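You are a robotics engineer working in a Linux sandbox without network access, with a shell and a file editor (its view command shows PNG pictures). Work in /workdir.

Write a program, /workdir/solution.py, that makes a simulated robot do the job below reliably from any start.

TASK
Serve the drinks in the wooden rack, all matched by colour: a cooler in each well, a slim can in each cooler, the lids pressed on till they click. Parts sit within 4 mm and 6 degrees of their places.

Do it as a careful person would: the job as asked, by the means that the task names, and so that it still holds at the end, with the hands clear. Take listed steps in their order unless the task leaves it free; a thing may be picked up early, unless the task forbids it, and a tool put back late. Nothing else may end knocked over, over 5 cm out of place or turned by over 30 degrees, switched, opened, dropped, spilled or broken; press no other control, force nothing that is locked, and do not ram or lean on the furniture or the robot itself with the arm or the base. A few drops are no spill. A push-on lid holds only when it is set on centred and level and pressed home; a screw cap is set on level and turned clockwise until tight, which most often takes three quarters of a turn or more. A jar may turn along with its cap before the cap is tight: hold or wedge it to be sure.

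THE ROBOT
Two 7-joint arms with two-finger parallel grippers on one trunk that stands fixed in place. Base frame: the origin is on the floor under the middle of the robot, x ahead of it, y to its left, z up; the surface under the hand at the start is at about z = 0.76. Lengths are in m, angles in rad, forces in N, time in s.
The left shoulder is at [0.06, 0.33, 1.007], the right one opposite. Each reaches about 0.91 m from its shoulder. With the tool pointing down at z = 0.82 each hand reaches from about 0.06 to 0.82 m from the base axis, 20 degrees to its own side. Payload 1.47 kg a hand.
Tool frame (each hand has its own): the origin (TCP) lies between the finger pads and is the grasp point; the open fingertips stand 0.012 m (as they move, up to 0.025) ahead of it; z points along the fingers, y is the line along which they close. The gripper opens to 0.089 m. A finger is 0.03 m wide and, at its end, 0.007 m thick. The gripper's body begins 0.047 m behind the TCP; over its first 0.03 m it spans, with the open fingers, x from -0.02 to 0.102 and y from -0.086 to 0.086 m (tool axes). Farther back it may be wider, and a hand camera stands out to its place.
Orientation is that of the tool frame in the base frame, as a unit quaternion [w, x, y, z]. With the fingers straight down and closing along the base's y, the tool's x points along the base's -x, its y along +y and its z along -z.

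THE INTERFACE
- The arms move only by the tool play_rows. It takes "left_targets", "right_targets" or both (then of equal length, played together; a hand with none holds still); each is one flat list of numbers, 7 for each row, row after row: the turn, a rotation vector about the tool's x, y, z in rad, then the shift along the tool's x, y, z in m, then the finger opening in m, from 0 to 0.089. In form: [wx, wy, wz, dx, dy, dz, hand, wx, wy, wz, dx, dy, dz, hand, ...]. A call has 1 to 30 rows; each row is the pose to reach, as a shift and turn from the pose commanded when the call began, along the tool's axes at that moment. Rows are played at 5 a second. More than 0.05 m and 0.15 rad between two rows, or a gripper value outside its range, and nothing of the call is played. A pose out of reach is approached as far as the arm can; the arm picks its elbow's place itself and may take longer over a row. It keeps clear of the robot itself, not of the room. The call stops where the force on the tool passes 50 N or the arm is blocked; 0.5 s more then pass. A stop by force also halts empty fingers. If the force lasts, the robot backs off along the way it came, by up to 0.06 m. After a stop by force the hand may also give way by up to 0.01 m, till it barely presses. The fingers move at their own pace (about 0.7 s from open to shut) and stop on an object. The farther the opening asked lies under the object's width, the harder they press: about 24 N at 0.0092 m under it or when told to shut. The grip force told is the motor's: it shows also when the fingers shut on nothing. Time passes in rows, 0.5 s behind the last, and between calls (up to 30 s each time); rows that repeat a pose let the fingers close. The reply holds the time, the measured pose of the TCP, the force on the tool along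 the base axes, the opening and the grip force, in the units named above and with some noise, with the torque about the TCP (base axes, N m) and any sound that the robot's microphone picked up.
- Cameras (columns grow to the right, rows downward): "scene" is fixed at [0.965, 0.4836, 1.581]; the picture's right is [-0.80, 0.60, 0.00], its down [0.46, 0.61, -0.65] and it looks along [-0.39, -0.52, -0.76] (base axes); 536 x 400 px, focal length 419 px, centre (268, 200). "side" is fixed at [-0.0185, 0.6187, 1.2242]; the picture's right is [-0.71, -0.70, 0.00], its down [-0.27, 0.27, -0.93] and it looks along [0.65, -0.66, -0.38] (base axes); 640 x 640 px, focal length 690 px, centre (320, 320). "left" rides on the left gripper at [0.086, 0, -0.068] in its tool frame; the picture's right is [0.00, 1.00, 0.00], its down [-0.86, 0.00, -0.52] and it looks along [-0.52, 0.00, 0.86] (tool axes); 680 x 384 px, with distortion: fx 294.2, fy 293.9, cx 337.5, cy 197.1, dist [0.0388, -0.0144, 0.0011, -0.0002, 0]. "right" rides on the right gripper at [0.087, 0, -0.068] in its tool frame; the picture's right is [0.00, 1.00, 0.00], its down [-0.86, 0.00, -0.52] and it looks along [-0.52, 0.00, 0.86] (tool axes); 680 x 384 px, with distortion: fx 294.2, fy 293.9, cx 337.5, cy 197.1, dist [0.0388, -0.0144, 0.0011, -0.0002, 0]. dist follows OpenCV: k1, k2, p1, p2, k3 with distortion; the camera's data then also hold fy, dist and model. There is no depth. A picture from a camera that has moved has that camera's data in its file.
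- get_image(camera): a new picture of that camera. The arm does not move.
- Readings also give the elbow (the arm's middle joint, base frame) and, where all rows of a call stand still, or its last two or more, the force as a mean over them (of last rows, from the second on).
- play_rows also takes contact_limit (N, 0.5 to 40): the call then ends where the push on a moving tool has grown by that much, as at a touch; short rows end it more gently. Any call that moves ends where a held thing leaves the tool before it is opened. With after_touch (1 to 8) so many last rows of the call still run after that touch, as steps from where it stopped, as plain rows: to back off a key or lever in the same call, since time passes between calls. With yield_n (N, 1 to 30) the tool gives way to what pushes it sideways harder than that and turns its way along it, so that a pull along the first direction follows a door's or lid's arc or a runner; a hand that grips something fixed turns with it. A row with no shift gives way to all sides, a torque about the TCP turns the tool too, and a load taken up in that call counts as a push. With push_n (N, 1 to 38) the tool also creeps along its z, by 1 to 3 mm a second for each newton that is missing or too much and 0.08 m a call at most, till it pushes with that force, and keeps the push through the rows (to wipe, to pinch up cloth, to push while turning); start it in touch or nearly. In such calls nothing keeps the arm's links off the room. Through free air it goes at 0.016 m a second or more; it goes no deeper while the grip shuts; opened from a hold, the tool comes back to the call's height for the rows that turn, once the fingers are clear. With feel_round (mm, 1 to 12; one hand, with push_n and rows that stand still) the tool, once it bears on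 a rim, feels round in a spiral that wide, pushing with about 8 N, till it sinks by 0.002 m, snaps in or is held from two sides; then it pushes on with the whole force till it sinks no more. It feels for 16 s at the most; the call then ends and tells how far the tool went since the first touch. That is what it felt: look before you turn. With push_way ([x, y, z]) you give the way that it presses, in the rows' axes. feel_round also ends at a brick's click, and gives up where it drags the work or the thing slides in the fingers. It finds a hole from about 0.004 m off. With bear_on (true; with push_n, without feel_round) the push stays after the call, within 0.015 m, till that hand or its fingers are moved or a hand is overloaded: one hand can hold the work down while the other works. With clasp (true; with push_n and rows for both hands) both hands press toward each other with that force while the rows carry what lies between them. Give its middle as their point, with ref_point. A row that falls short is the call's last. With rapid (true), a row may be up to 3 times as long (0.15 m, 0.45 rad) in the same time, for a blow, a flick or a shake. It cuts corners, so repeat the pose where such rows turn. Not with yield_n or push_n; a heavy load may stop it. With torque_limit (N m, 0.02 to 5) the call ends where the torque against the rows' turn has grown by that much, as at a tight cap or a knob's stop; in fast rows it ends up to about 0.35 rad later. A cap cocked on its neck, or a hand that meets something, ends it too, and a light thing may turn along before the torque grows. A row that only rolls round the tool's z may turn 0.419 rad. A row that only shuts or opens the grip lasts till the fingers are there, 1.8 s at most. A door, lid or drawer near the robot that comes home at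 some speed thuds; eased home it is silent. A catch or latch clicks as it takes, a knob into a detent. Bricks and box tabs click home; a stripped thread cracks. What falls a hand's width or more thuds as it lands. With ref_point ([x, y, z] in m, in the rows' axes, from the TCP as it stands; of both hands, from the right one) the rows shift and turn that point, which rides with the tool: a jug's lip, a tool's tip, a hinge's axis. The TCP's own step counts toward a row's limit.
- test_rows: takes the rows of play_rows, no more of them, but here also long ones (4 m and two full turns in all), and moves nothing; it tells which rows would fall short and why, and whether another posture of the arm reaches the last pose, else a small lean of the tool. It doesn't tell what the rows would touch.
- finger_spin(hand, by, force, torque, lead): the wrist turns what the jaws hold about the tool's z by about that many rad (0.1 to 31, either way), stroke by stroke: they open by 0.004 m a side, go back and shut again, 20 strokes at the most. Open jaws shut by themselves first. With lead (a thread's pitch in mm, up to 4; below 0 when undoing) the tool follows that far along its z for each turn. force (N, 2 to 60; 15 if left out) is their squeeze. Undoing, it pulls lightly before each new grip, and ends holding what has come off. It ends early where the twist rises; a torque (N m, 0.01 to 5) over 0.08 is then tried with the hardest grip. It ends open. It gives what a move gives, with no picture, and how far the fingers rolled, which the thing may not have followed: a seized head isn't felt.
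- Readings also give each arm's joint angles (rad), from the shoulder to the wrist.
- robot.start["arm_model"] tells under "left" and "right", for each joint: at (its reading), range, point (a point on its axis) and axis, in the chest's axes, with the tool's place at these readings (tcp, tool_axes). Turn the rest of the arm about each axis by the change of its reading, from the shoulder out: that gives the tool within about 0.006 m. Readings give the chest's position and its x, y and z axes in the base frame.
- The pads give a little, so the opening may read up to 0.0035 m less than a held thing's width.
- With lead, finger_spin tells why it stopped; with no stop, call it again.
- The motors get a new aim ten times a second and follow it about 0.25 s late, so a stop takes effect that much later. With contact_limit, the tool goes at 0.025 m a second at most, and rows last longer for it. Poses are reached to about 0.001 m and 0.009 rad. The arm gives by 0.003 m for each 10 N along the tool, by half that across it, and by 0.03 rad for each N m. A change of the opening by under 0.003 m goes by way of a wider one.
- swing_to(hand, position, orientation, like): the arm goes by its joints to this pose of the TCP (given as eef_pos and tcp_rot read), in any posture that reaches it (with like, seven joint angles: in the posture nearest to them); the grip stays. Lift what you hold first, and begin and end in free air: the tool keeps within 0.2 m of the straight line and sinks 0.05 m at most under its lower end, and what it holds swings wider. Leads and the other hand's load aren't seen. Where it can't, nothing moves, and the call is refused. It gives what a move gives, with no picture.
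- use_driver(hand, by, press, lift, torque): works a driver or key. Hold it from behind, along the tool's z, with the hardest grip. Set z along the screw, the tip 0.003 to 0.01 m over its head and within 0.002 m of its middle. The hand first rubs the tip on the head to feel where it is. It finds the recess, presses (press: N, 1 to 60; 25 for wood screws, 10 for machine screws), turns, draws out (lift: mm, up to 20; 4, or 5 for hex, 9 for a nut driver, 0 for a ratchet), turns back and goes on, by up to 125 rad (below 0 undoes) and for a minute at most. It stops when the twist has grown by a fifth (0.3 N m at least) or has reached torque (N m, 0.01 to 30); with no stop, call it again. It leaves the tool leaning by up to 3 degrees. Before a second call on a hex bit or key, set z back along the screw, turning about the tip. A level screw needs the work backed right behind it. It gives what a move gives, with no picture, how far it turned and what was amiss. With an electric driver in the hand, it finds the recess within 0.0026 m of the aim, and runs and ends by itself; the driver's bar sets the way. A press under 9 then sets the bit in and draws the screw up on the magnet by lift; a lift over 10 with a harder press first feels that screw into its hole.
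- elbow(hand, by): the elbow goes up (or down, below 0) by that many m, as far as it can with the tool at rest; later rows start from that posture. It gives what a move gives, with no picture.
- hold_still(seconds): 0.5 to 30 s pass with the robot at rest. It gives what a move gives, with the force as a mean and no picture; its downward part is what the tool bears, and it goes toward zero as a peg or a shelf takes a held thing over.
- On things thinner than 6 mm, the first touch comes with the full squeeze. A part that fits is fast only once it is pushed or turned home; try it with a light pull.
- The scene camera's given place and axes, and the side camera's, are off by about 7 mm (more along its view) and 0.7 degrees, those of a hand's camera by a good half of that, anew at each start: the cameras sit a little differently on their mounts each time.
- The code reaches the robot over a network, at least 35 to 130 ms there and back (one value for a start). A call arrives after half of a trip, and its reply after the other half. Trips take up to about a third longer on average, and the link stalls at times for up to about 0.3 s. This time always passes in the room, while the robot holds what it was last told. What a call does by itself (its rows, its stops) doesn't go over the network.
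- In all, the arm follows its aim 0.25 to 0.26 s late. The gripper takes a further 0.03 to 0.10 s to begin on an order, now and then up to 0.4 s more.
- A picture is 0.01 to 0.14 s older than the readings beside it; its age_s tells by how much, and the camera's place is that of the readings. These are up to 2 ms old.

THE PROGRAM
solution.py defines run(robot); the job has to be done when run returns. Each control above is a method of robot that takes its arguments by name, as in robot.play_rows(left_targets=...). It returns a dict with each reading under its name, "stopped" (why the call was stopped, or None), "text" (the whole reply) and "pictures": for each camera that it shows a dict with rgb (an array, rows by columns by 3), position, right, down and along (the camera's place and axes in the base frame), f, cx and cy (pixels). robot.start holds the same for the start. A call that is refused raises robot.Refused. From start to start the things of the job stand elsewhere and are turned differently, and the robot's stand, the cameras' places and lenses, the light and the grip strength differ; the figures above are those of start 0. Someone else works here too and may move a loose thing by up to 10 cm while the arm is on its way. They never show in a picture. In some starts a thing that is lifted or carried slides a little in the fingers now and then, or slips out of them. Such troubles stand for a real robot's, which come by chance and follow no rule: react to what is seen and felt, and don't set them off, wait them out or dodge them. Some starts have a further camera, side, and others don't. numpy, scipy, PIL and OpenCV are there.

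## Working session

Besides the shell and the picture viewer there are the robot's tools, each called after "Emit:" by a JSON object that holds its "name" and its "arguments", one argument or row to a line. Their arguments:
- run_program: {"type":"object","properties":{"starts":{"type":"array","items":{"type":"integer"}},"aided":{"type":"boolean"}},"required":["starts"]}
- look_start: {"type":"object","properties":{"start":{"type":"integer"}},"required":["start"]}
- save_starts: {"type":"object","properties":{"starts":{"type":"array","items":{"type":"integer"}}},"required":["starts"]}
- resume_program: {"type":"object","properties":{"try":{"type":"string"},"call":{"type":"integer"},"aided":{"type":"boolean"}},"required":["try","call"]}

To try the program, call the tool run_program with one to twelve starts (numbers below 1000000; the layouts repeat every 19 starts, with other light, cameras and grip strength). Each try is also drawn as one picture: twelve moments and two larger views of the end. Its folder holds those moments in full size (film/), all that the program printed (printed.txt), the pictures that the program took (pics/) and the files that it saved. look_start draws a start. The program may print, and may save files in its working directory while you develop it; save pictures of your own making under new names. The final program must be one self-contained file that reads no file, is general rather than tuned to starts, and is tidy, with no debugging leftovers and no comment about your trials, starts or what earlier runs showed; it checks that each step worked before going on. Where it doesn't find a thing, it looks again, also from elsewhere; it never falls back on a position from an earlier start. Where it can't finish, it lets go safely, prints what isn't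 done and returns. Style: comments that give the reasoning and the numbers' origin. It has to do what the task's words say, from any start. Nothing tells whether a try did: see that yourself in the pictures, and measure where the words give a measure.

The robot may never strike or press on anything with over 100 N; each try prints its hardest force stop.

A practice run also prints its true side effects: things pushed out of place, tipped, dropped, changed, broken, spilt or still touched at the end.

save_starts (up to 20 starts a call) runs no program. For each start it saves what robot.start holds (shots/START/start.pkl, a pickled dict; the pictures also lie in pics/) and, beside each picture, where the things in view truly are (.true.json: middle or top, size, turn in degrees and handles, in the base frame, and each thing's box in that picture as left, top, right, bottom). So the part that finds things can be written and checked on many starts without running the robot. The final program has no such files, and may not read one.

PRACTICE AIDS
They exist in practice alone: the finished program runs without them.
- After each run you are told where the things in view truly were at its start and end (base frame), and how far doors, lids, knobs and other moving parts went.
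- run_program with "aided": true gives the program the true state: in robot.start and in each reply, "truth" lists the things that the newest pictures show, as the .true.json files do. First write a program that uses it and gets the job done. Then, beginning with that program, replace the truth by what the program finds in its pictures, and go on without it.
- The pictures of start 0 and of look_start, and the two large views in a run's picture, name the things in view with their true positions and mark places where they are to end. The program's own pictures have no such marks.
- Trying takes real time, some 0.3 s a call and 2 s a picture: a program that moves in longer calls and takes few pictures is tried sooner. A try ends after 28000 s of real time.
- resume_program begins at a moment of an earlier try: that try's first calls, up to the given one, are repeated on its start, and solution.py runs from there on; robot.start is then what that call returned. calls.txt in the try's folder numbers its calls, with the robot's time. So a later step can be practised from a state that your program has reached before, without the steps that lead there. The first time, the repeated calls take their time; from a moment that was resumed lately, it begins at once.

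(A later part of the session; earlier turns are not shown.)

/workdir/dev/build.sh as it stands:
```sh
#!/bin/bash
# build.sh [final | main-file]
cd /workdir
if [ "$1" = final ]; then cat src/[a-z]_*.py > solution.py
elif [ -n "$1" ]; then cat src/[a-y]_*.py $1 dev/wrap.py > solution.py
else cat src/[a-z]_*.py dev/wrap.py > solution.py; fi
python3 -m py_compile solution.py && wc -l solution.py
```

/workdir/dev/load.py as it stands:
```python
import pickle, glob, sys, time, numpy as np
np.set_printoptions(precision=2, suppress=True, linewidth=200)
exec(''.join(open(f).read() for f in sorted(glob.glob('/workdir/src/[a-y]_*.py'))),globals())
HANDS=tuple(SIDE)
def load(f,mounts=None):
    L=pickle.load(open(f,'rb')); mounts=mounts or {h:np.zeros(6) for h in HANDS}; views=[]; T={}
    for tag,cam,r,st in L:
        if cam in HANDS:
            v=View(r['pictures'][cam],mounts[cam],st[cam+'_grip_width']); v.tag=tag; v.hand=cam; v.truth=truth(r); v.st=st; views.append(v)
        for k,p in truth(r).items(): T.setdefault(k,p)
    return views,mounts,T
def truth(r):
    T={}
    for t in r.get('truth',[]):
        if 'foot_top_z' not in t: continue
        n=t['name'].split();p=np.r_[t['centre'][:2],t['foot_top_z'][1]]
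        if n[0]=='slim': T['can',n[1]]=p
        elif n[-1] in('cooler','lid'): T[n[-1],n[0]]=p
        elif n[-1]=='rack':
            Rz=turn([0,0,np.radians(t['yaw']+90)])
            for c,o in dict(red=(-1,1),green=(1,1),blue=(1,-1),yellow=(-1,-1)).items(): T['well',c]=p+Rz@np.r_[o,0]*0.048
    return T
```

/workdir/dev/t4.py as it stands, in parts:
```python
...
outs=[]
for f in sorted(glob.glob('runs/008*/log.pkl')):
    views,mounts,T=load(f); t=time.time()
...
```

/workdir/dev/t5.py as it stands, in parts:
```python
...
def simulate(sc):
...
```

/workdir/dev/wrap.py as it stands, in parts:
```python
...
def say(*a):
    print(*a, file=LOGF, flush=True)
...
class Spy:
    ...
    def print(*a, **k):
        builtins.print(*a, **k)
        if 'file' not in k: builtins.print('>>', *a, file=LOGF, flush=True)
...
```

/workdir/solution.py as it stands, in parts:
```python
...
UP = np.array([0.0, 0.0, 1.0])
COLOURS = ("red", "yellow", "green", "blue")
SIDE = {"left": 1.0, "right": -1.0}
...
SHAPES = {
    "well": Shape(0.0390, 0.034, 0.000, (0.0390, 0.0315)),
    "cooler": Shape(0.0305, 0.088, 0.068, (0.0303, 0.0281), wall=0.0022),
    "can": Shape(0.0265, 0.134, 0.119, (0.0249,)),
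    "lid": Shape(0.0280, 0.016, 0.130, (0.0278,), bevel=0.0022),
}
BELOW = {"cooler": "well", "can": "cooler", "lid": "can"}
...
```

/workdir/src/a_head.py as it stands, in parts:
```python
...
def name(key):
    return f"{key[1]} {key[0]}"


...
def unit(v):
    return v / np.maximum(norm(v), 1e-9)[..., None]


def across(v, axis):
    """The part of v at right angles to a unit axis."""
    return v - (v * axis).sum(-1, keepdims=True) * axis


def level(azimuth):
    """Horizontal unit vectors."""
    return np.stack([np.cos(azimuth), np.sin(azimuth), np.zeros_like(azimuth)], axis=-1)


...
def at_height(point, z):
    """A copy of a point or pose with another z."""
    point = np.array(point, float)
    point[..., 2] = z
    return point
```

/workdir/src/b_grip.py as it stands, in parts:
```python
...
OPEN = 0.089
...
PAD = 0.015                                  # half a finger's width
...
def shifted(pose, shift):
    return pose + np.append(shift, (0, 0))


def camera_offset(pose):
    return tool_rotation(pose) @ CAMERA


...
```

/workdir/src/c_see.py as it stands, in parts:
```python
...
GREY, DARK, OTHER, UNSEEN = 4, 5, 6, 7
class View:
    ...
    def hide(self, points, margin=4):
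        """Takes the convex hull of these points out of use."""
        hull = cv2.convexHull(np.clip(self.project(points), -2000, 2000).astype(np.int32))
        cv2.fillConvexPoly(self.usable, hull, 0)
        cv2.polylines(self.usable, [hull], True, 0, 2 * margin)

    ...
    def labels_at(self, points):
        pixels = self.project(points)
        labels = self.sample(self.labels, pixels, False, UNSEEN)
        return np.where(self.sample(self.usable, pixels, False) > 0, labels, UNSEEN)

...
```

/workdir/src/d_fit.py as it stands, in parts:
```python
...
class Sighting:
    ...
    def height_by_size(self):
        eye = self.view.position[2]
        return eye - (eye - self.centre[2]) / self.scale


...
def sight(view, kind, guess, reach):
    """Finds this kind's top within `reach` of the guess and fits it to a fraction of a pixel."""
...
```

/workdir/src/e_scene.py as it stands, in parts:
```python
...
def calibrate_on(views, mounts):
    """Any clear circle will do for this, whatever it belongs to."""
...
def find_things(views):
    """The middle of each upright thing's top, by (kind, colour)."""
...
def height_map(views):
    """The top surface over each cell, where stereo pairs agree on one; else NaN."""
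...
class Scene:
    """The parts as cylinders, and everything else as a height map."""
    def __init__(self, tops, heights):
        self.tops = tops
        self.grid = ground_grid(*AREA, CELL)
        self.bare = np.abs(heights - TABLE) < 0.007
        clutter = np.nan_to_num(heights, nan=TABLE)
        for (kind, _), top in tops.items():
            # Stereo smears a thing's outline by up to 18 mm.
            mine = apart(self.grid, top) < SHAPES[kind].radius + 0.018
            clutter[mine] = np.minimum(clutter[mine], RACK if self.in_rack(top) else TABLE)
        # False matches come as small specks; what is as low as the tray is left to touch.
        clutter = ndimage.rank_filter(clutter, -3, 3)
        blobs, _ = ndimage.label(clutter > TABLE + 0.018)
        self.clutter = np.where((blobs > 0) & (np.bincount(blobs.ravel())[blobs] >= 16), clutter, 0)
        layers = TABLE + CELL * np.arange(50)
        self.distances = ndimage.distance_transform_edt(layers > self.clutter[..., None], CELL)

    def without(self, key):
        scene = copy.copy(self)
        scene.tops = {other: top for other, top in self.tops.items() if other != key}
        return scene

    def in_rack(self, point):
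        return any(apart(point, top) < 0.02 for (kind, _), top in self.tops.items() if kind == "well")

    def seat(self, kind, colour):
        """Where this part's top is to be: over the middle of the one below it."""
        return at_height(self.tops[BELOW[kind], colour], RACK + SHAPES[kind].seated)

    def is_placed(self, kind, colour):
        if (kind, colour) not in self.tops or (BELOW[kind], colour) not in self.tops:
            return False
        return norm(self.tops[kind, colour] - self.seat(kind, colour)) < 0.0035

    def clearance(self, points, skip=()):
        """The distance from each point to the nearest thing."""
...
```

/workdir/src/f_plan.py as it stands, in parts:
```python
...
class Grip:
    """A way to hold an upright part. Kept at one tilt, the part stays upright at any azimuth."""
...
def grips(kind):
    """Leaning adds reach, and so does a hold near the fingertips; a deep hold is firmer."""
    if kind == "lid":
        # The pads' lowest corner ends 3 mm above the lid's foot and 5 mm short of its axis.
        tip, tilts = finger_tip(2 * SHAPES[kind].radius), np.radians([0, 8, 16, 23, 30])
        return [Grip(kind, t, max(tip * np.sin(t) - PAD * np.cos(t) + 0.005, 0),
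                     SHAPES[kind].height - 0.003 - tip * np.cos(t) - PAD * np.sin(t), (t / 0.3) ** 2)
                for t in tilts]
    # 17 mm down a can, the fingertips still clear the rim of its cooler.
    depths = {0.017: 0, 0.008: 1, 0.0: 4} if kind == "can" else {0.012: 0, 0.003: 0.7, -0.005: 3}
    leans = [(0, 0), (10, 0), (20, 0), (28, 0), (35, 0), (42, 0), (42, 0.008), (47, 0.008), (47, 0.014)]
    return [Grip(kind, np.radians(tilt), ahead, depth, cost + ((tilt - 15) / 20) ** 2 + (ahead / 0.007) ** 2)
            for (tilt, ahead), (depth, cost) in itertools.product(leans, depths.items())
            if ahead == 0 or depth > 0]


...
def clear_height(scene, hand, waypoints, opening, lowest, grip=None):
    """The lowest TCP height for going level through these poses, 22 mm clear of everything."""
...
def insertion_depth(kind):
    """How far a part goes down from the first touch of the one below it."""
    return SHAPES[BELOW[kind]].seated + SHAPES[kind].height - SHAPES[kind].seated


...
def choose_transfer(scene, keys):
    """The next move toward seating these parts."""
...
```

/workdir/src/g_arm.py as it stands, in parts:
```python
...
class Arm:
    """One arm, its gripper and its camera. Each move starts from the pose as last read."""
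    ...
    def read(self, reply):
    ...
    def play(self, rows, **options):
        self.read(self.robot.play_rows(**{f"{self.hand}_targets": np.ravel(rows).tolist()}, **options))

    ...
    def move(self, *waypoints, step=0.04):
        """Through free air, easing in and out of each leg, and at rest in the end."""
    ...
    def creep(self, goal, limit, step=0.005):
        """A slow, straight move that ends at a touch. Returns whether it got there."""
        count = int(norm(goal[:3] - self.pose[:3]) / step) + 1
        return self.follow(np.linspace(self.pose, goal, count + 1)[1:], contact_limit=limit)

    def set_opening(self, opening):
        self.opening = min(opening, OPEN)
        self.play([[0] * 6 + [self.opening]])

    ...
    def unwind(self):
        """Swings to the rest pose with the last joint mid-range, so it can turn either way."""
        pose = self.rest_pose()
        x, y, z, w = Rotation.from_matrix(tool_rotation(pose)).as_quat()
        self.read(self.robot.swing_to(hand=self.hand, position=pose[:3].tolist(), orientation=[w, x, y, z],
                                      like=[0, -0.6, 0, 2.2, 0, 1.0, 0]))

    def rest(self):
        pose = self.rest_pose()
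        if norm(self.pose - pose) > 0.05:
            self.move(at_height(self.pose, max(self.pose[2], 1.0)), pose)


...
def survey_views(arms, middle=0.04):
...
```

```bash
cd /workdir; python3 - <<'E'
p='/workdir/src/e_scene.py'
s=open(p).read()
s=s.replace("ndimage.rank_filter(clutter, -3, 3)","ndimage.median_filter(clutter, 3)").replace("[blobs] >= 16","[blobs] >= 12")
open(p,'w').write(s)
p='/workdir/src/f_plan.py'
s=open(p).read()
s=s.replace('''np.radians([0, 8, 16, 23, 30])
        return [Grip(kind, t, max(tip * np.sin(t) - PAD * np.cos(t) + 0.005, 0),
                     SHAPES[kind].height - 0.003 - tip * np.cos(t) - PAD * np.sin(t), (t / 0.3) ** 2)
                for t in tilts]''','''np.radians([-18, -9, 0, 8, 16, 23, 30, 37])
        return [Grip(kind, t, max(tip * np.sin(t) - PAD * np.cos(t) + 0.005, 0),
                     SHAPES[kind].height - 0.003 - tip * np.cos(t) - PAD * abs(np.sin(t)),
                     ((t - 0.15) / 0.2) ** 2) for t in tilts]''')
open(p,'w').write(s)
E
cat > src/h_job.py <<'E'


# ---------------------------------------------------------------- handling

TRAVEL = RACK + SHAPES["lid"].seated + 0.05      # an empty hand passes over every part at this height


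class SceneChanged(Trouble):
    """Things no longer stand as the last survey showed them."""


def locate(view, kind, top, reach):
    """One picture's measure of a top that is thought to be near `top`, or None."""
    circle = top - SHAPES[kind].bevel * UP
    found = sight(view, kind, circle, reach)
    return found if found and found.support > 0.4 and abs(found.scale - 1) < 0.06 else None


def in_plain_view(view, scene, key):
    """Whether nearly all of a thing's top lies in the picture, with nothing before it."""
    rim = scene.tops[key] + (SHAPES[key[0]].radius + 0.003) * level(np.linspace(0, 2 * np.pi, 16, endpoint=False))
    rays = rim[:, None] + np.linspace(0.05, 0.8, 30)[:, None] * (view.position - rim)[:, None]
    free = scene.without(key).clearance(rays).min(axis=1) > 0.002
    steep = unit(view.position - scene.tops[key])[2] > 0.7
    return steep and np.mean(free & (view.labels_at(rim[None])[0] != UNSEEN)) > 0.9


class Job:
    def __init__(self, robot):
        self.arms = {hand: Arm(robot, hand) for hand in SIDE}
        self.scene = None
        self.calibrated = False

    def survey(self):
        views = survey_views(list(self.arms.values()))
        if not self.calibrated:
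            calibrate_on(views, [arm.mount for arm in self.arms.values()])
            self.calibrated = True
        self.scene = Scene(find_things(views), height_map(views))

    def go_over(self, arm, pose):
        """Brings the empty hand over everything to this pose's place, and stays high."""
        z = clear_height(self.scene, arm.hand, [arm.pose, pose], OPEN, max(TRAVEL, pose[2]))
        arm.move(at_height(arm.pose, max(z, arm.pose[2])), at_height(pose, z))

    def look_down(self, arm, top, pose):
        """A picture from straight above a top, where an error in its height does not shift it."""
        look = np.array([*top[:2], max(TRAVEL, top[2] + 0.07), pose[3], max(pose[4], 0.3)])
        self.go_over(arm, shifted(look, -across(camera_offset(look), UP)))
        return arm.look()

    def pick(self, arm, plan):
        """Takes the part up. Returns the grip as it really came about."""
        kind, scene = plan.key[0], self.scene
        view = self.look_down(arm, scene.tops[plan.key], plan.pick)
        for key in scene.tops:
            if not scene.in_rack(scene.tops[key]) and (key == plan.key or in_plain_view(view, scene, key)):
                if not locate(view, key[0], scene.tops[key], 0.005):
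                    raise SceneChanged(f"the {name(key)} is not where it stood")
        found = locate(view, kind, scene.tops[plan.key], 0.005)
        top = scene.tops[plan.key] = at_height(found.centre, scene.tops[plan.key][2])
        say('hover',plan.key,'err',(top-TRUE(plan.key))*1000,'sup %.2f scale %.3f'%(found.support,found.scale),plan.hand,'tilt %.0f'%np.degrees(plan.grip.tilt),'cost %.1f'%plan.cost)  #DEV
        pose = plan.grip.pose(top, plan.pick[3])
        arm.opening = plan.grip.opening
        self.go_over(arm, pose)
        if not (arm.creep(shifted(pose, 0.01 * UP), 5, step=0.01) and arm.creep(pose, 5, step=0.003)):
            raise SceneChanged(f"the hand touched something on its way to the {name(plan.key)}")
        found = locate(arm.look(), kind, top, 0.005)
        say('at grip',found and ((found.centre-top)*1000,round(found.support,2),round(found.scale,3)),'pose err',(arm.pose-pose)*1000)  #DEV
        arm.set_opening(plan.grip.width - 0.012)
        if abs(arm.width - plan.grip.width + 0.001) > 0.004:
            raise SceneChanged(f"the fingers did not close on the {name(plan.key)}")
        offset = top - arm.pose[:3]
        return Grip(kind, arm.pose[4], offset @ level(arm.pose[3]), offset[2], 0)

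    def sighting_pose(self, grip, key, pose):
        """Set back from the place so that the seat shows beyond the held part."""
        below = BELOW[key[0]], key[1]
        held, radius = SHAPES[grip.kind], SHAPES[below[0]].radius + 0.008
        camera = camera_offset(pose)
        lead = camera @ level(pose[3])
        edge, over = grip.ahead + held.radius - lead, camera[2] - grip.depth
        drop = pose[2] + camera[2] - self.scene.tops[below][2]
        nearest = drop * max(edge / over, edge / (over + held.height)) + radius
        # The picture's upper border lies 2 degrees beyond the line of the fingers.
        beyond = max(nearest, min(0, drop * np.tan(grip.tilt + 0.035) - radius))
        return shifted(pose, (grip.ahead - lead - beyond) * level(pose[3]))

    def carry(self, arm, plan, grip):
        """Brings the part over its goal. Returns the pose at which it will stand there."""
        kind, colour = plan.key
        scene = self.scene.without(plan.key)
        place = grip.pose(plan.grip.top(plan.place), plan.place[3])
        z = place[2] + 0.025 + (insertion_depth(kind) if plan.to_seat else 0)
        for _ in range(2):
            look = self.sighting_pose(grip, plan.key, at_height(place, z)) if plan.to_seat else place
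            z = clear_height(scene, arm.hand, [arm.pose, look, place], grip.width, max(z, arm.pose[2] + 0.03), grip)
        arm.move(at_height(arm.pose, z), at_height(look, z), step=0.03)
        view = arm.look()
        if plan.to_seat:
            below = BELOW[kind], colour
            view.hide(grip.top(arm.pose) + np.vstack([SHAPES[kind].radius * level(np.linspace(0, 6, 20)) - h * UP
                                                      for h in (0, SHAPES[kind].height)]))
            found = locate(view, below[0], scene.tops[below], 0.005)
            if not found:
                raise SceneChanged(f"the {name(below)} is not where it stood")
            say('seat',below,'moved',(found.centre-scene.tops[below])*1000,'err',(found.centre-TRUE(below))*1000,'sup %.2f scale %.3f'%(found.support,found.scale))  #DEV
            self.scene.tops[below] = found.centre
            place = grip.pose(self.scene.seat(kind, colour), place[3])
            arm.move(at_height(place, z), step=0.03)
        return place

    def insert(self, arm, kind, place):
        """Lowers the part into its seat, or presses a lid on till it clicks."""
        mouth = insertion_depth(kind)
        # The joints lag by a fixed amount while they keep turning one way, so each stage of
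        # the descent takes out the error that the last one left.
        for height in (mouth + 0.012, mouth + 0.003):
            if not arm.creep(shifted(place, height * UP), 4, step=0.004):
                break
            say('stage err',(arm.pose-place)*1000)  #DEV
        arm.creep(shifted(place, -0.005 * UP), 8, step=0.002 if kind == "lid" else 0.004)
        say('inserted',(arm.pose-place)*1000)  #DEV
        for _ in range(2):
            if arm.pose[2] - place[2] < 0.0025:
                return
            arm.play([[0] * 6 + [arm.opening]] * 3, push_n=12, feel_round=4, push_way=(-UP @ arm.rotation).tolist())
            say('felt',(arm.pose-place)*1000)  #DEV

    def let_go(self, arm, grip):
        arm.set_opening(grip.opening)
        arm.creep(shifted(arm.pose, (grip.depth + 0.032) * UP), 8)

    def transfer(self, plan):
        arm, kind = self.arms[plan.hand], plan.key[0]
        for other in self.arms.values():
            if other is not arm:
                other.rest()
        grip = self.pick(arm, plan)
        place = self.carry(arm, plan, grip)
        if plan.to_seat:
            self.insert(arm, kind, place)
        else:
            arm.creep(shifted(place, -0.004 * UP), 3)
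        top = grip.top(at_height(arm.pose, place[2]))
        self.let_go(arm, grip)
        self.scene.tops[plan.key] = top
        found = locate(self.look_down(arm, top, place), kind, top, 0.005)
        if not found:
            raise SceneChanged(f"the {name(plan.key)} is not where it was put")
        say('placed',plan.key,'off',(found.centre-top)*1000,'by size %.1f'%((found.height_by_size()-found.centre[2])*1000),'true',TRUE(plan.key)*1000,'sup %.2f'%found.support)  #DEV
        self.scene.tops[plan.key] = at_height(found.centre, top[2])

    def serve(self):
        for arm in self.arms.values():
            arm.unwind()
        self.survey()
        say('found',len(self.scene.tops))  #DEV
        for kind in BELOW:
            for _ in range(8):
                keys = [(kind, colour) for colour in COLOURS if not self.scene.is_placed(kind, colour)]
                if not keys:
                    break
                try:
                    self.transfer(choose_transfer(self.scene, keys))
                except Trouble as trouble:
                    print(trouble)
                    for arm in self.arms.values():
                        arm.look()
                    SPY.get_image(camera='scene')  #DEV
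                    return
        for arm in self.arms.values():
            arm.rest()


def run(robot):
    Job(robot).serve()
E
cat >> dev/wrap.py <<'E'
def TRUE(key):
    t = SPY.T.get(key)
    return np.r_[t['centre'][:2], t['foot_top_z'][1]] if t else np.full(3, np.nan)
E
mv src/h_job.py src/z_job.py; dev/build.sh
cat > dev/t6.py <<'E'
from t5 import *
for f in sorted(glob.glob('runs/008*/log.pkl')):
    views,mounts,T=load(f); t=time.time()
    calibrate_on(views,list(mounts.values())); tops=find_things(views); H=height_map(views); sc=Scene(dict(tops),H)
    pickle.dump((tops,H),open(f.replace('log.pkl','scene.pkl'),'wb'))
    E=np.array([tops[k]-T[k] for k in tops])*1000
    print(f,len(tops),E.mean(0),np.abs(E-E.mean(0)).max(0),round(time.time()-t))
    print('  ',' '.join(simulate(sc)))
E
python3 dev/t6.py; python3 dev/t5.py 5
```

```text
1144 solution.py
runs/008_start22/log.pkl 16 [-0.37 -0.69  0.07] [0.65 0.48 0.42] 40
   gco:R20 rco:R10 yco:R20 bco:L47(c15 g7 a14 d3 r3)>0.40,0.01 bco:R10 gca:R20 bca:R20 rca:R10 yca:R10 gli:R16 bli:R23 rli:R23 yli:R37(c9 g15 a6 d-13 r10)
runs/008_start23/log.pkl 16 [ 0.74  1.3  -0.09] [0.55 0.35 0.75] 36
   gco:L28 rco:L10 yco:L20 bco:L35(c10 g8 a0 d-5 r18) gca:L28 bca:R35 rca:L10 yca:R20 gli:L23 rli:L8 bli:L37(c7 g28 a6 d-13 r255) yli:L30
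runs/008_start26/log.pkl 16 [ 0.55 -1.6   0.03] [0.45 0.48 0.46] 38
   gco:R20 rco:L28 bco:R47 yco:R28 gca:R20 bca:R20 yca:R10 rca:R10 gli:R16 bli:R30 rli:L23 yli:L37(c9 g15 a6 d-13 r138)
runs/008_start29/log.pkl 16 [-0.48 -0.7  -0.03] [0.62 0.65 0.29] 38
   gco:R20 bco:R20 rco:R10 yco:R20 bca:R20 gca:R20 yca:R10 rca:R10 gli:R23 bli:R23 rli:R23 yli:R37(c8 g30 a6 d-13 r14)
runs/008_start34/log.pkl 16 [ 0.69 -0.56  0.17] [0.13 0.21 0.49] 35
   bco:R20 gco:L42 rco:L20 yco:L42 gca:R28 bca:R20 yca:R10 rca:R10 rli:L23 gli:L37(c8 g21 a6 d-13 r363) yli:L30 bli:L8>0.49,0.00 bli:R16
5 gco:R20 bco:R42 rco:R10 yco:L42(c7 g14 a8 d3 r32) bca:R20 gca:R28 yca:R10 rca:R10 gli:R23 bli:R30 rli:L30 yli:L-18(c7 g20 a0 d-12 r26)>0.49,0.00 yli:R8 7s
```

Emit:
{"name": "run_program", "arguments": {
  "starts": [38,22,26,23],
  "aided": true
}}

```text
start 38: the program ran to its end; ended at 398 s after 185 calls; force stops 0; side effects: none; picture: runs/009_start38/film.png
truly, at the start (base frame, m): drinks rack middle [0.736, -0.138, 0.777], turned -91.0 degrees; red can cooler middle [0.549, 0.213, 0.809], turned -90.0 degrees; slim red can middle [0.64, 0.033, 0.832], turned -110.0 degrees; yellow can cooler middle [0.733, 0.122, 0.809], turned -90.0 degrees; slim yellow can middle [0.556, 0.106, 0.832], turned 5.0 degrees; green can cooler middle [0.641, 0.213, 0.809], turned -90.0 degrees; slim green can middle [0.545, -0.049, 0.827], turned -141.0 degrees; blue can cooler middle [0.732, 0.032, 0.809], turned -90.0 degrees; slim blue can middle [0.641, 0.123, 0.832], turned -68.0 degrees; red can lid middle [0.733, 0.212, 0.773], turned -90.0 degrees; yellow can lid middle [0.733, 0.302, 0.773], turned -90.0 degrees; green can lid middle [0.549, 0.303, 0.773], turned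 -90.0 degrees; blue can lid middle [0.641, 0.303, 0.773], turned -90.0 degrees; salt shaker middle [0.59, -0.21, 0.804], turned -90.0 degrees; tumbler middle [0.61, -0.35, 0.806], turned -90.0 degrees; serving tray middle [0.641, 0.168, 0.764], turned -90.0 degrees
truly, at the end (base frame, m): drinks rack middle [0.736, -0.138, 0.777], turned -91.0 degrees; red can cooler middle [0.69, -0.09, 0.818], turned -82.0 degrees; slim red can middle [0.69, -0.09, 0.846], turned -107.0 degrees; yellow can cooler middle [0.687, -0.185, 0.818], turned -45.0 degrees; slim yellow can middle [0.687, -0.185, 0.846], turned -24.0 degrees; green can cooler middle [0.785, -0.09, 0.818], turned -101.0 degrees; slim green can middle [0.785, -0.09, 0.846], turned -153.0 degrees; blue can cooler middle [0.783, -0.187, 0.818], turned -122.0 degrees; slim blue can middle [0.783, -0.187, 0.846], turned -102.0 degrees; red can lid middle [0.733, 0.212, 0.773], turned -90.0 degrees; yellow can lid middle [0.733, 0.302, 0.773], turned -90.0 degrees; green can lid middle [0.549, 0.303, 0.773], turned -90.0 degrees; blue can lid middle [0.641, 0.303, 0.773], turned -90.0 degrees; salt shaker middle [0.59, -0.21, 0.804], turned -90.0 degrees; tumbler middle [0.61, -0.35, 0.806], turned -90.0 degrees; popcorn scoop middle [0.78, -0.37, 0.781], turned -82.0 degrees
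truly, parts that move: orange can ring pull turns from 0 (shut) to 100 (open) degrees: -0 at the start, -0 to -0 on the way, -0 at the end; cassette slot flap turns from 0 (shut) to 90 (open) degrees: -0 at the start, -0 to -0 on the way, -0 at the end; sound switch slides from 0 (shut) to 7 (open) mm: 0 at the start, 0 to 0 on the way, 0 at the end; repeat switch slides from 0 (shut) to 7 (open) mm: 0 at the start, 0 to 0 on the way, 0 at the end
Traceback (most recent call last):
  File "solution.py", line 1137, in run
    try: _run(SPY)
         ~~~~^^^^^
  File "solution.py", line 1081, in run
    Job(robot).serve()
    ~~~~~~~~~~~~~~~~^^
  File "solution.py", line 1069, in serve
    self.transfer(choose_transfer(self.scene, keys))
                  ~~~~~~~~~~~~~~~^^^^^^^^^^^^^^^^^^
  File "solution.py", line 782, in choose_transfer
    direct = [plan for plan in (plan_transfer(scene, key) for key in keys) if plan]
                               ^^^^^^^^^^^^^^^^^^^^^^^^^^^^^^^^^^^^^^^^^^^
  File "solution.py", line 782, in <genexpr>
    direct = [plan for plan in (plan_transfer(scene, key) for key in keys) if plan]
                                ~~~~~~~~~~~~~^^^^^^^^^^^^
  File "solution.py", line 755, in plan_transfer
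    pick_cost, pick = best_stance(scene, hand, grip, scene.tops[key], 0.04)
                                                     ~~~~~~~~~~^^^^^
KeyError: ('lid', 'yellow')

start 22: the program ran to its end; ended at 118 s after 58 calls; force stops 0; side effects: none; picture: runs/009_start22/film.png
truly, at the start (base frame, m): drinks rack middle [0.739, -0.232, 0.777], turned -91.0 degrees; red can cooler middle [0.54, 0.116, 0.809], turned -91.0 degrees; slim red can middle [0.627, -0.066, 0.832], turned -111.0 degrees; yellow can cooler middle [0.721, 0.021, 0.809], turned -91.0 degrees; slim yellow can middle [0.537, 0.026, 0.832], turned -97.0 degrees; green can cooler middle [0.632, 0.114, 0.809], turned -91.0 degrees; slim green can middle [0.535, -0.064, 0.832], turned -83.0 degrees; blue can cooler middle [0.887, 0.012, 0.804], turned 170.0 degrees; slim blue can middle [0.629, 0.024, 0.832], turned -69.0 degrees; red can lid middle [0.724, 0.111, 0.773], turned -91.0 degrees; yellow can lid middle [0.726, 0.201, 0.773], turned -91.0 degrees; green can lid middle [0.542, 0.206, 0.773], turned -91.0 degrees; blue can lid middle [0.634, 0.204, 0.773], turned -91.0 degrees; serving tray middle [0.631, 0.069, 0.764], turned -91.0 degrees; salt shaker middle [0.59, -0.31, 0.804], turned -90.0 degrees
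truly, at the end (base frame, m): drinks rack middle [0.739, -0.232, 0.777], turned -91.0 degrees; red can cooler middle [0.54, 0.116, 0.809], turned -91.0 degrees; slim red can middle [0.627, -0.066, 0.832], turned -111.0 degrees; yellow can cooler middle [0.721, 0.021, 0.809], turned -91.0 degrees; slim yellow can middle [0.537, 0.026, 0.832], turned -97.0 degrees; green can cooler middle [0.634, 0.092, 0.809], turned -89.0 degrees; slim green can middle [0.535, -0.064, 0.832], turned -83.0 degrees; blue can cooler middle [0.887, 0.012, 0.804], turned 170.0 degrees; slim blue can middle [0.629, 0.024, 0.832], turned -69.0 degrees; red can lid middle [0.724, 0.111, 0.773], turned -91.0 degrees; yellow can lid middle [0.726, 0.201, 0.773], turned -91.0 degrees; green can lid middle [0.542, 0.206, 0.773], turned -91.0 degrees; blue can lid middle [0.634, 0.204, 0.773], turned -91.0 degrees; serving tray middle [0.631, 0.069, 0.764], turned -91.0 degrees; orange can ring pull middle [0.864, 0.131, 0.888], turned to -0.0 degrees (shut 0.0, open 100.0); orange drink can middle [0.861, 0.132, 0.825], turned -108.0 degrees
truly, parts that move: orange can ring pull turns from 0 (shut) to 100 (open) degrees: -0 at the start, -0 to -0 on the way, -0 at the end; cassette slot flap turns from 0 (shut) to 90 (open) degrees: -0 at the start, -0 to -0 on the way, -0 at the end; tracking knob turns from -90 (shut) to 90 (open) degrees: -0 at the start, -0 to -0 on the way, -0 at the end; sound switch slides from 0 (shut) to 7 (open) mm: 0 at the start, 0 to 0 on the way, 0 at the end; repeat switch slides from 0 (shut) to 7 (open) mm: 0 at the start, 0 to 0 on the way, 0 at the end
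the right hand was stopped: stopped in row 11 (right hand): the held thing left the tool; the commanded pose is now the measured one

start 26: the program ran to its end; ended at 609 s after 264 calls; force stops 0; side effects: none; picture: runs/009_start26/film.png
truly, at the start (base frame, m): drinks rack middle [0.728, -0.188, 0.777], turned -89.0 degrees; red can cooler middle [0.563, 0.155, 0.809], turned -90.0 degrees; slim red can middle [0.655, -0.025, 0.832], turned -110.0 degrees; yellow can cooler middle [0.747, 0.065, 0.809], turned -90.0 degrees; slim yellow can middle [0.582, 0.061, 0.832], turned -91.0 degrees; green can cooler middle [0.655, 0.155, 0.809], turned -90.0 degrees; slim green can middle [0.545, -0.039, 0.832], turned 135.0 degrees; blue can cooler middle [0.874, -0.017, 0.804], turned -136.0 degrees; slim blue can middle [0.655, 0.065, 0.832], turned -68.0 degrees; red can lid middle [0.747, 0.155, 0.773], turned -90.0 degrees; yellow can lid middle [0.747, 0.245, 0.773], turned -90.0 degrees; green can lid middle [0.563, 0.245, 0.773], turned -90.0 degrees; blue can lid middle [0.655, 0.245, 0.773], turned -90.0 degrees; serving tray middle [0.655, 0.11, 0.764], turned -90.0 degrees; popcorn bowl middle [0.715, 0.437, 0.825], turned -90.0 degrees; salt shaker middle [0.59, -0.26, 0.804], turned -90.0 degrees
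truly, at the end (base frame, m): drinks rack middle [0.728, -0.188, 0.777], turned -89.0 degrees; red can cooler middle [0.68, -0.142, 0.818], turned -110.0 degrees; slim red can middle [0.68, -0.143, 0.846], turned -136.0 degrees; yellow can cooler middle [0.68, -0.237, 0.818], turned -96.0 degrees; slim yellow can middle [0.68, -0.238, 0.846], turned -112.0 degrees; green can cooler middle [0.776, -0.14, 0.818], turned -118.0 degrees; slim green can middle [0.777, -0.14, 0.846], turned 124.0 degrees; blue can cooler middle [0.777, -0.235, 0.818], turned -128.0 degrees; slim blue can middle [0.777, -0.234, 0.846], turned -65.0 degrees; red can lid middle [0.68, -0.143, 0.916], turned -91.0 degrees; yellow can lid middle [0.681, -0.242, 0.919], turned -166.0 degrees; green can lid middle [0.777, -0.14, 0.916], turned -108.0 degrees; blue can lid middle [0.777, -0.235, 0.916], turned -119.0 degrees; salt shaker middle [0.59, -0.26, 0.804], turned -90.0 degrees; tumbler middle [0.61, -0.4, 0.806], turned -90.0 degrees
truly, parts that move: orange can ring pull turns from 0 (shut) to 100 (open) degrees: -0 at the start, -0 to -0 on the way, -0 at the end; cassette slot flap turns from 0 (shut) to 90 (open) degrees: -0 at the start, -0 to -0 on the way, -0 at the end; tracking knob turns from -90 (shut) to 90 (open) degrees: -0 at the start, -0 to -0 on the way, -0 at the end; sound switch slides from 0 (shut) to 7 (open) mm: 0 at the start, 0 to 0 on the way, 0 at the end; repeat switch slides from 0 (shut) to 7 (open) mm: 0 at the start, 0 to 0 on the way, 0 at the end; key lock switch slides from 0 (shut) to 7 (open) mm: 0 at the start, 0 to 0 on the way, 0 at the end

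start 23: the program ran to its end; ended at 117 s after 58 calls; force stops 0; side effects: drinks green cooler is still touched; picture: runs/009_start23/film.png
truly, at the start (base frame, m): drinks rack middle [0.734, -0.023, 0.777], turned -91.0 degrees; red can cooler middle [0.557, 0.317, 0.809], turned -89.0 degrees; slim red can middle [0.651, 0.138, 0.832], turned -109.0 degrees; yellow can cooler middle [0.742, 0.229, 0.809], turned -89.0 degrees; slim yellow can middle [0.558, 0.227, 0.832], turned -95.0 degrees; green can cooler middle [0.649, 0.318, 0.809], turned -89.0 degrees; slim green can middle [0.546, 0.124, 0.832], turned -8.0 degrees; blue can cooler middle [0.743, 0.139, 0.809], turned -89.0 degrees; slim blue can middle [0.65, 0.228, 0.832], turned -67.0 degrees; red can lid middle [0.741, 0.319, 0.773], turned -89.0 degrees; yellow can lid middle [0.74, 0.409, 0.773], turned -89.0 degrees; green can lid middle [0.556, 0.407, 0.773], turned -89.0 degrees; blue can lid middle [0.648, 0.408, 0.773], turned -89.0 degrees; salt shaker middle [0.59, -0.11, 0.804], turned -90.0 degrees; serving tray middle [0.65, 0.273, 0.764], turned -89.0 degrees; tumbler middle [0.61, -0.25, 0.806], turned -90.0 degrees
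truly, at the end (base frame, m): drinks rack middle [0.734, -0.023, 0.777], turned -91.0 degrees; red can cooler middle [0.557, 0.317, 0.809], turned -89.0 degrees; slim red can middle [0.651, 0.138, 0.832], turned -109.0 degrees; yellow can cooler middle [0.742, 0.229, 0.809], turned -89.0 degrees; slim yellow can middle [0.558, 0.227, 0.832], turned -95.0 degrees; green can cooler middle [0.676, 0.302, 0.809], turned -91.0 degrees; slim green can middle [0.546, 0.124, 0.832], turned -8.0 degrees; blue can cooler middle [0.743, 0.139, 0.809], turned -89.0 degrees; slim blue can middle [0.65, 0.228, 0.832], turned -67.0 degrees; red can lid middle [0.741, 0.319, 0.773], turned -89.0 degrees; yellow can lid middle [0.74, 0.409, 0.773], turned -89.0 degrees; green can lid middle [0.556, 0.407, 0.773], turned -89.0 degrees; blue can lid middle [0.648, 0.408, 0.773], turned -89.0 degrees; serving tray middle [0.65, 0.273, 0.764], turned -89.0 degrees; orange drink can middle [0.861, 0.332, 0.825], turned -108.0 degrees; orange can ring pull middle [0.864, 0.331, 0.888], turned to -0.0 degrees (shut 0.0, open 100.0)
truly, parts that move: orange can ring pull turns from 0 (shut) to 100 (open) degrees: -0 at the start, -0 to -0 on the way, -0 at the end; sound switch slides from 0 (shut) to 7 (open) mm: 0 at the start, 0 to 0 on the way, 0 at the end; repeat switch slides from 0 (shut) to 7 (open) mm: 0 at the start, 0 to 0 on the way, 0 at the end
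the fingers did not close on the green cooler
```

```bash
cd /workdir; for s in 22 23; do sed -n '/^found/,$p' runs/009_start$s/log.txt | sed -e 's/ e1\.[0-9]* q\[[^]]*\]//' -e 's/  */ /g' | cut -c1-230; done
```

```text
found 16
48 R 18 t105 [588.6 71.4 971.2] az46 t20.2 F [-0.5 0.1 0.2] g89.1/0 
49 pic 22 right
hover ('cooler', 'green') err [-0.7 -1.4 -0.1] sup 0.97 scale 0.998 right tilt 20 cost 1.8
50 R 6 t107 [631.7 112. 974.5] az45 t19.7 F [ 0.1 -0.1 -0.5] g74.8/0 
51 R 12 t112 [631.4 113.4 860.5] az45 t20.0 F [-0.4 0.3 0.6] g74.8/0 {'contact_limit': 5} [green cooler rel [ 0.8 -0. -7.5] tilt 0]
52 R 4 t114 [631.5 112.7 849.7] az45 t20.0 F [ 0.1 -0.1 0.7] g74.8/0 {'contact_limit': 5} [green cooler rel [1.3 0.6 3.3] tilt 0]
53 pic 23 right
at grip None pose err [ 0.2 0.1 -0.2 -0.2 -0.4]
54 R 1 t115 [631.4 112.7 849.7] az45 t20.0 F [ 0.7 -0.1 0.3] g59.0/25 [green cooler rel [ 0.6 -0.2 3.3] tilt 0]
55 R 27 t118 [ 630.7 109.4 1006.5] az45 t20.0 F [ 0.7 -1.2 0.8] g48.8/0 stopped in row 11 (right hand): the held thing left the tool; the commanded pose is now the measured one ['heard: thud'] 
>> the right hand was stopped: stopped in row 11 (right hand): the held thing left the tool; the commanded pose is now the measured one
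56 pic 24 left
57 pic 25 right
58 pic 26 scene
real time 182 cpu 32
found 16
48 R 18 t102 [ 360.1 -378.6 1139.7] az0 t17.0 F [-0.3 -0.7 -1.1] g89.0/0 
49 L 15 t106 [612.4 345.8 974.3] az-31 t27.9 F [ 0.9 0.4 -0.3] g89.1/0 
50 pic 22 left
hover ('cooler', 'green') err [ 0.4 1.2 -0.1] sup 0.99 scale 1.002 left tilt 28 cost 1.4
51 L 5 t108 [650.2 318.6 974.1] az-31 t27.9 F [-0.8 0.1 0.3] g74.6/0 
52 L 13 t113 [649.2 319.2 851.2] az-31 t27.9 F [-0.7 -0.6 -0.3] g74.6/0 {'contact_limit': 5} [green cooler rel [29.8 -9.2 1.8] tilt 0]
53 L 4 t115 [648.8 318.2 839.9] az-31 t27.9 F [ 0.2 0.2 -0.2] g74.6/0 {'contact_limit': 5} [green cooler rel [29.6 -8.1 13.1] tilt 0]
54 pic 23 left
at grip None pose err [-0.6 -1. -1. 2.2 -1. ]
55 L 1 t116 [648.8 318.3 840. ] az-32 t28.0 F [ 0. -0.2 0.2] g55.4/22 [green cooler rel [31.7 0.3 13. ] tilt 0]
>> the fingers did not close on the green cooler
56 pic 24 left
57 pic 25 right
58 pic 26 scene
real time 193 cpu 32
```

```bash
cd /workdir; grep -E '^(hover|at grip|seat|stage|inserted|felt|placed|real|found)' runs/009_start26/log.txt | sed -e 's/  */ /g' -e "s/[()']//g" -e 's/np.float64//g' -e 's/array//'| cut -c1-170 | awk '/^hover/{printf "\n"} /^(seat|placed)/{printf "\n    "} {printf "%s | ", $0}'
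```

```text
found 16 | 
hover cooler, green err [ 0.6 -1.5 -0.4] sup 0.98 scale 0.999 right tilt 20 cost 1.9 | at grip None pose err [-0.3 0.4 0.2 -2.8 -0.3] | 
    seat well, green moved [-0.6 -0.1 0. ] err [nan nan nan] sup 0.95 scale 1.001 | stage err [ 0.5 0.5 32.3 3.1 -1.8] | stage err [-0.2 0.9 23.2 -5.1 0.1] | inserted [ 0. 0.8 15.2 1. 2.3] | felt [ 0. 3.5 0.2 -1.6 22.7] | 
    placed cooler, green off [ 0.2 -2.7 0. ] by size -0.0 true [ 776. -139. 862.] sup 0.82 | 
hover cooler, red err [ 0.7 -1.6 -0.5] sup 0.89 scale 0.997 right tilt 10 cost 1.2 | at grip None pose err [-1. -0.5 -0.2 2.9 1.6] | 
    seat well, red moved [-0.4 -0.2 0. ] err [nan nan nan] sup 1.00 scale 1.002 | stage err [-0.1 -1.2 31.6 4.4 0. ] | stage err [-0.3 0.3 23.3 -4.4 -0.1] | inserted [-0.1 1. 15.3 -6.3 -0. ] | felt [-0.3 0.2 -0.5 6.2 21.2] | 
    placed cooler, red off [ 0.7 -0.7 0. ] by size 0.4 true [ 680. -142. 862.] sup 0.74 | 
hover cooler, blue err [ 0.4 -1.4 -0.2] sup 1.00 scale 0.996 right tilt 47 cost 6.0 | at grip [-0.4, 0. , 0. ], 0.43, 1.002 pose err [ 0.2 -0.1 -0.3 4.7 -1.3] | 
    seat well, blue moved [0.3 0. 0. ] err [nan nan nan] sup 1.00 scale 1.002 | stage err [-0.6 1. 31.5 0.5 0.4] | stage err [ 0.2 -0.2 22.9 0.3 2.2] | inserted [ 0.1 0.4 16.1 2.8 1.8] | felt [-1.1 2.1 -0.2 2.4 8.8] | 
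    placed cooler, blue off [ 0.9 -1.5 0. ] by size 1.0 true [ 777. -235. 862.] sup 0.82 | 
hover cooler, yellow err [ 0.4 -1.7 -0.4] sup 1.00 scale 0.997 right tilt 28 cost 5.0 | at grip [-0.5, 0.6, 0. ], 0.46, 0.996 pose err [-0. 0.5 -0.5 -4.4 3.1] | 
    seat well, yellow moved [-0. -0.1 0. ] err [nan nan nan] sup 1.00 scale 1.006 | stage err [-0.7 0.2 32. 3.9 -2.3] | stage err [-0.3 0.1 22.6 -2.2 -2.4] | inserted [ 0.3 -0.1 17.2 -2.2 -2.4] | felt [-1.6 0.4 -1.1 16. 7.6] | 
    placed cooler, yellow off [ 1.2 -1.4 0. ] by size -0.0 true [ 681. -238. 862.] sup 0.82 | 
hover can, green err [ 0.7 -1.6 -0.3] sup 0.99 scale 0.992 right tilt 20 cost 0.8 | at grip None pose err [ 0.1 -0.2 0.1 1. 3.1] | 
    seat cooler, green moved [-0.1 -0. 0. ] err [-0.4 -1.3 0. ] sup 0.79 scale 1.015 | stage err [ 0. 0.2 95.4 3.1 -1.6] | stage err [-0.3 -0.4 84.8 3.1 -1.6] | inserted [ 0.9 0.2 -0.6 -8.5 4.6] | 
    placed can, green off [ 0.5 -1.6 0. ] by size -2.2 true [ 777. -140. 913.] sup 0.93 | 
hover can, blue err [-0.3 -1.8 -0.4] sup 1.00 scale 0.993 right tilt 20 cost 1.5 | at grip None pose err [-0.1 0.2 0.3 -3.1 -3.7] | 
    seat cooler, blue moved [-0.8 -0.4 0. ] err [-0.1 -1.8 0. ] sup 0.76 scale 1.018 | stage err [ 1.2 0.3 96.1 -5. 1.2] | stage err [-0.3 -0.9 85.4 5.8 0.7] | inserted [-0. 0.5 -0.5 4.6 -1. ] | 
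    placed can, blue off [-0.7 0.1 0. ] by size -2.2 true [ 777. -234. 913.] sup 0.95 | 
hover can, yellow err [ 0.5 -1.9 -0.4] sup 0.96 scale 0.992 right tilt 10 cost 0.7 | at grip [-0.4, -0.1, 0. ], 0.47, 0.992 pose err [ 0.1 -0.5 0.1 -7. 0.2] | 
    seat cooler, yellow moved [-1.1 0.2 0. ] err [-0.9 -1.5 0. ] sup 0.98 scale 1.018 | stage err [-0.8 -1.3 95.4 4.5 -4. ] | stage err [-0.1 0.9 85.4 -4. -2.4] | inserted [ 1.5 0.7 -0.8 -3.7 1.9] | 
    placed can, yellow off [-0.4 -1.6 0. ] by size -2.4 true [ 681. -239. 913.] sup 0.98 | 
hover can, red err [ 0. -1.8 -0.1] sup 0.97 scale 0.991 right tilt 10 cost 1.0 | at grip [-0.1, -0.1, 0. ], 0.48, 0.988 pose err [-0. 1.2 0.8 0.9 1.4] | 
    seat cooler, red moved [-1.1 0.1 0. ] err [-1. -1.3 0. ] sup 0.74 scale 1.003 | stage err [-0.8 0.2 95. 1.4 -3.6] | stage err [ 1. 0.2 85.5 1.4 -3.6] | inserted [ 0.5 0. -0.1 -4.2 2.4] | 
    placed can, red off [ 0.4 -1.1 0. ] by size -2.1 true [ 680. -143. 913.] sup 0.95 | 
hover lid, green err [ 0.4 -1.9 -0.8] sup 0.85 scale 1.007 right tilt 16 cost 1.2 | at grip [-0.5, -0.2, -2.2], 0.87, 1.013 pose err [-0.2 -0.5 -1.4 2.2 5.8] | 
    seat can, green moved [-0.3 -0.1 0. ] err [-0.2 -1.9 0. ] sup 0.99 scale 0.986 | stage err [-0.1 0.4 17.2 3. 0.6] | stage err [ 0.6 -0.7 8.5 3. 0.6] | inserted [0.4 0.2 3.8 2.7 2.3] | felt [ 0.6 -0.7 -0.4 6.7 20.1] | 
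    placed lid, green off [-1. 0.2 -2.2] by size 0.8 true [ 777. -140. 924.] sup 0.90 | 
hover lid, blue err [ 0.5 -1.2 -0.5] sup 0.85 scale 1.001 right tilt 30 cost 5.3 | at grip [ 0.1, -0.4, -2.2], 0.91, 1.01 pose err [-0.6 0.5 1.1 1.8 -0.1] | 
    seat can, blue moved [0.5 0.1 0. ] err [-0.3 -2.1 0. ] sup 0.98 scale 0.990 | stage err [ 0.8 -0.3 17.7 0.6 -3. ] | stage err [ 0.9 -0.1 8.1 0.7 -5. ] | inserted [0.5 0.3 4.7 2. 4.8] | felt [ 2.3 0.4 0. 1.5 17.1] | 
    placed lid, blue off [-1.8 -0.3 -2.2] by size 1.1 true [ 777. -234. 924.] sup 1.00 | 
hover lid, red err [ 0.2 -2.2 -0.2] sup 0.89 scale 0.993 left tilt 23 cost 3.1 | at grip [ 0.1, 0.3, -2.2], 0.98, 1.004 pose err [0.4 0. 0.3 1.6 0.2] | 
    seat can, red moved [0.6 0. 0. ] err [ 0.6 -1.4 0. ] sup 0.99 scale 0.986 | stage err [-0.4 -0.3 16.7 2.6 3.1] | stage err [ 0.2 -0.2 7.8 1.3 -6.3] | inserted [ 0. 0.5 0.1 -2.5 1.2] | 
    placed lid, red off [ 0.3 -0.3 -2.2] by size 0.7 true [ 680. -143. 924.] sup 1.00 | 
hover lid, yellow err [ 0.8 -1.8 -0.1] sup 1.00 scale 1.011 left tilt 37 cost 8.8 | at grip [ 0.2, 0.1, -2.2], 0.98, 1.009 pose err [-0.4 -0.7 -0.2 -2.9 -3.5] | 
    seat can, yellow moved [ 0.7 -0.2 0. ] err [ 0.9 -1.7 0. ] sup 0.98 scale 0.987 | stage err [-0.3 1.3 17.1 0.5 4.4] | stage err [ 0.1 -0.6 8.6 0.5 -3.8] | inserted [-0. -0.8 4.3 0.3 2.6] | felt [-0.5 -1.1 3.6 -3.1 9.7] | felt [ -0.5 -0.7 3.5 -24.3 11.1] | 
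    placed lid, yellow off [ 0.8 -2.7 -2.2] by size 2.5 true [ 681. -242. 931.] sup 0.95 | real time 860 cpu 42 | 
```

```bash
cd /workdir; cat > dev/lg.sh <<'E'
#!/bin/bash
# lg.sh run from-pattern count
sed -e 's/ e[01]\.[0-9]* q\[[^]]*\]//' -e 's/  */ /g' -e "s/{'contact_limit': \([0-9.]*\)}/lim\1/" -e "s/, 'push_way': \[[^]]*\]//" -e 's/np.float64//g' -e 's/array//' -e "s/[()']//g" runs/$1/log.txt | grep -A${3:-20} -m1 -E "$2" | cut -c1-${4:-300}
E
dev/lg.sh 009_start26 "seat well, green" 9; dev/lg.sh 009_start26 "seat can, green" 8;  dev/lg.sh 009_start26 "hover lid, yellow" 22; grep -E '^[0-9]+ [LR] 1 .*g5[0-9].[0-9]/2' runs/009_start26/log.txt | sed -e 's/ F.*\[\([a-z]* [a-z]* rel\)/ \1/' -e 's/  */ /g'
```

```text
54 R 1 t113 [655.4 153.8 850.2] az46 t20.0 green cooler rel [ 0.6 -0.3 2.8] tilt 0]
126 R 1 t290 [545.6 -40.5 882.5] az31 t20.2 green can rel [ 0.6 0.2 16.5] tilt 0]
143 R 1 t323 [654.6 63.2 882.3] az3 t19.7 blue can rel [ 0.4 -0.2 16.7] tilt 1]
160 R 1 t359 [582.5 59. 882.1] az36 t10.0 yellow can rel [ 1. 0.5 16.9] tilt 0]
177 R 1 t394 [654.9 -25.5 882.5] az27 t10.0 red can rel [-0.1 -0.5 16.5] tilt 0]
194 R 1 t430 [563.2 242.7 791.1] az34 t16.3 green lid rel [ 0.8 -0.2 -10.1] tilt 0]
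213 R 1 t470 [653. 242.3 795. ] az44 t30.0 blue lid rel [ 3.3 0.6 -14. ] tilt 0]
233 L 1 t517 [747.7 152.8 794.1] az-37 t22.8 red lid rel [ -2.1 -0.1 -13.1] tilt 0]
250 L 1 t549 [742.2 239.6 794.4] az30 t36.7 yellow lid rel [ 6.7 0. -13.4] tilt 0]bash: dev/lg.sh: Permission denied
bash: dev/lg.sh: Permission denied
bash: dev/lg.sh: Permission denied
```

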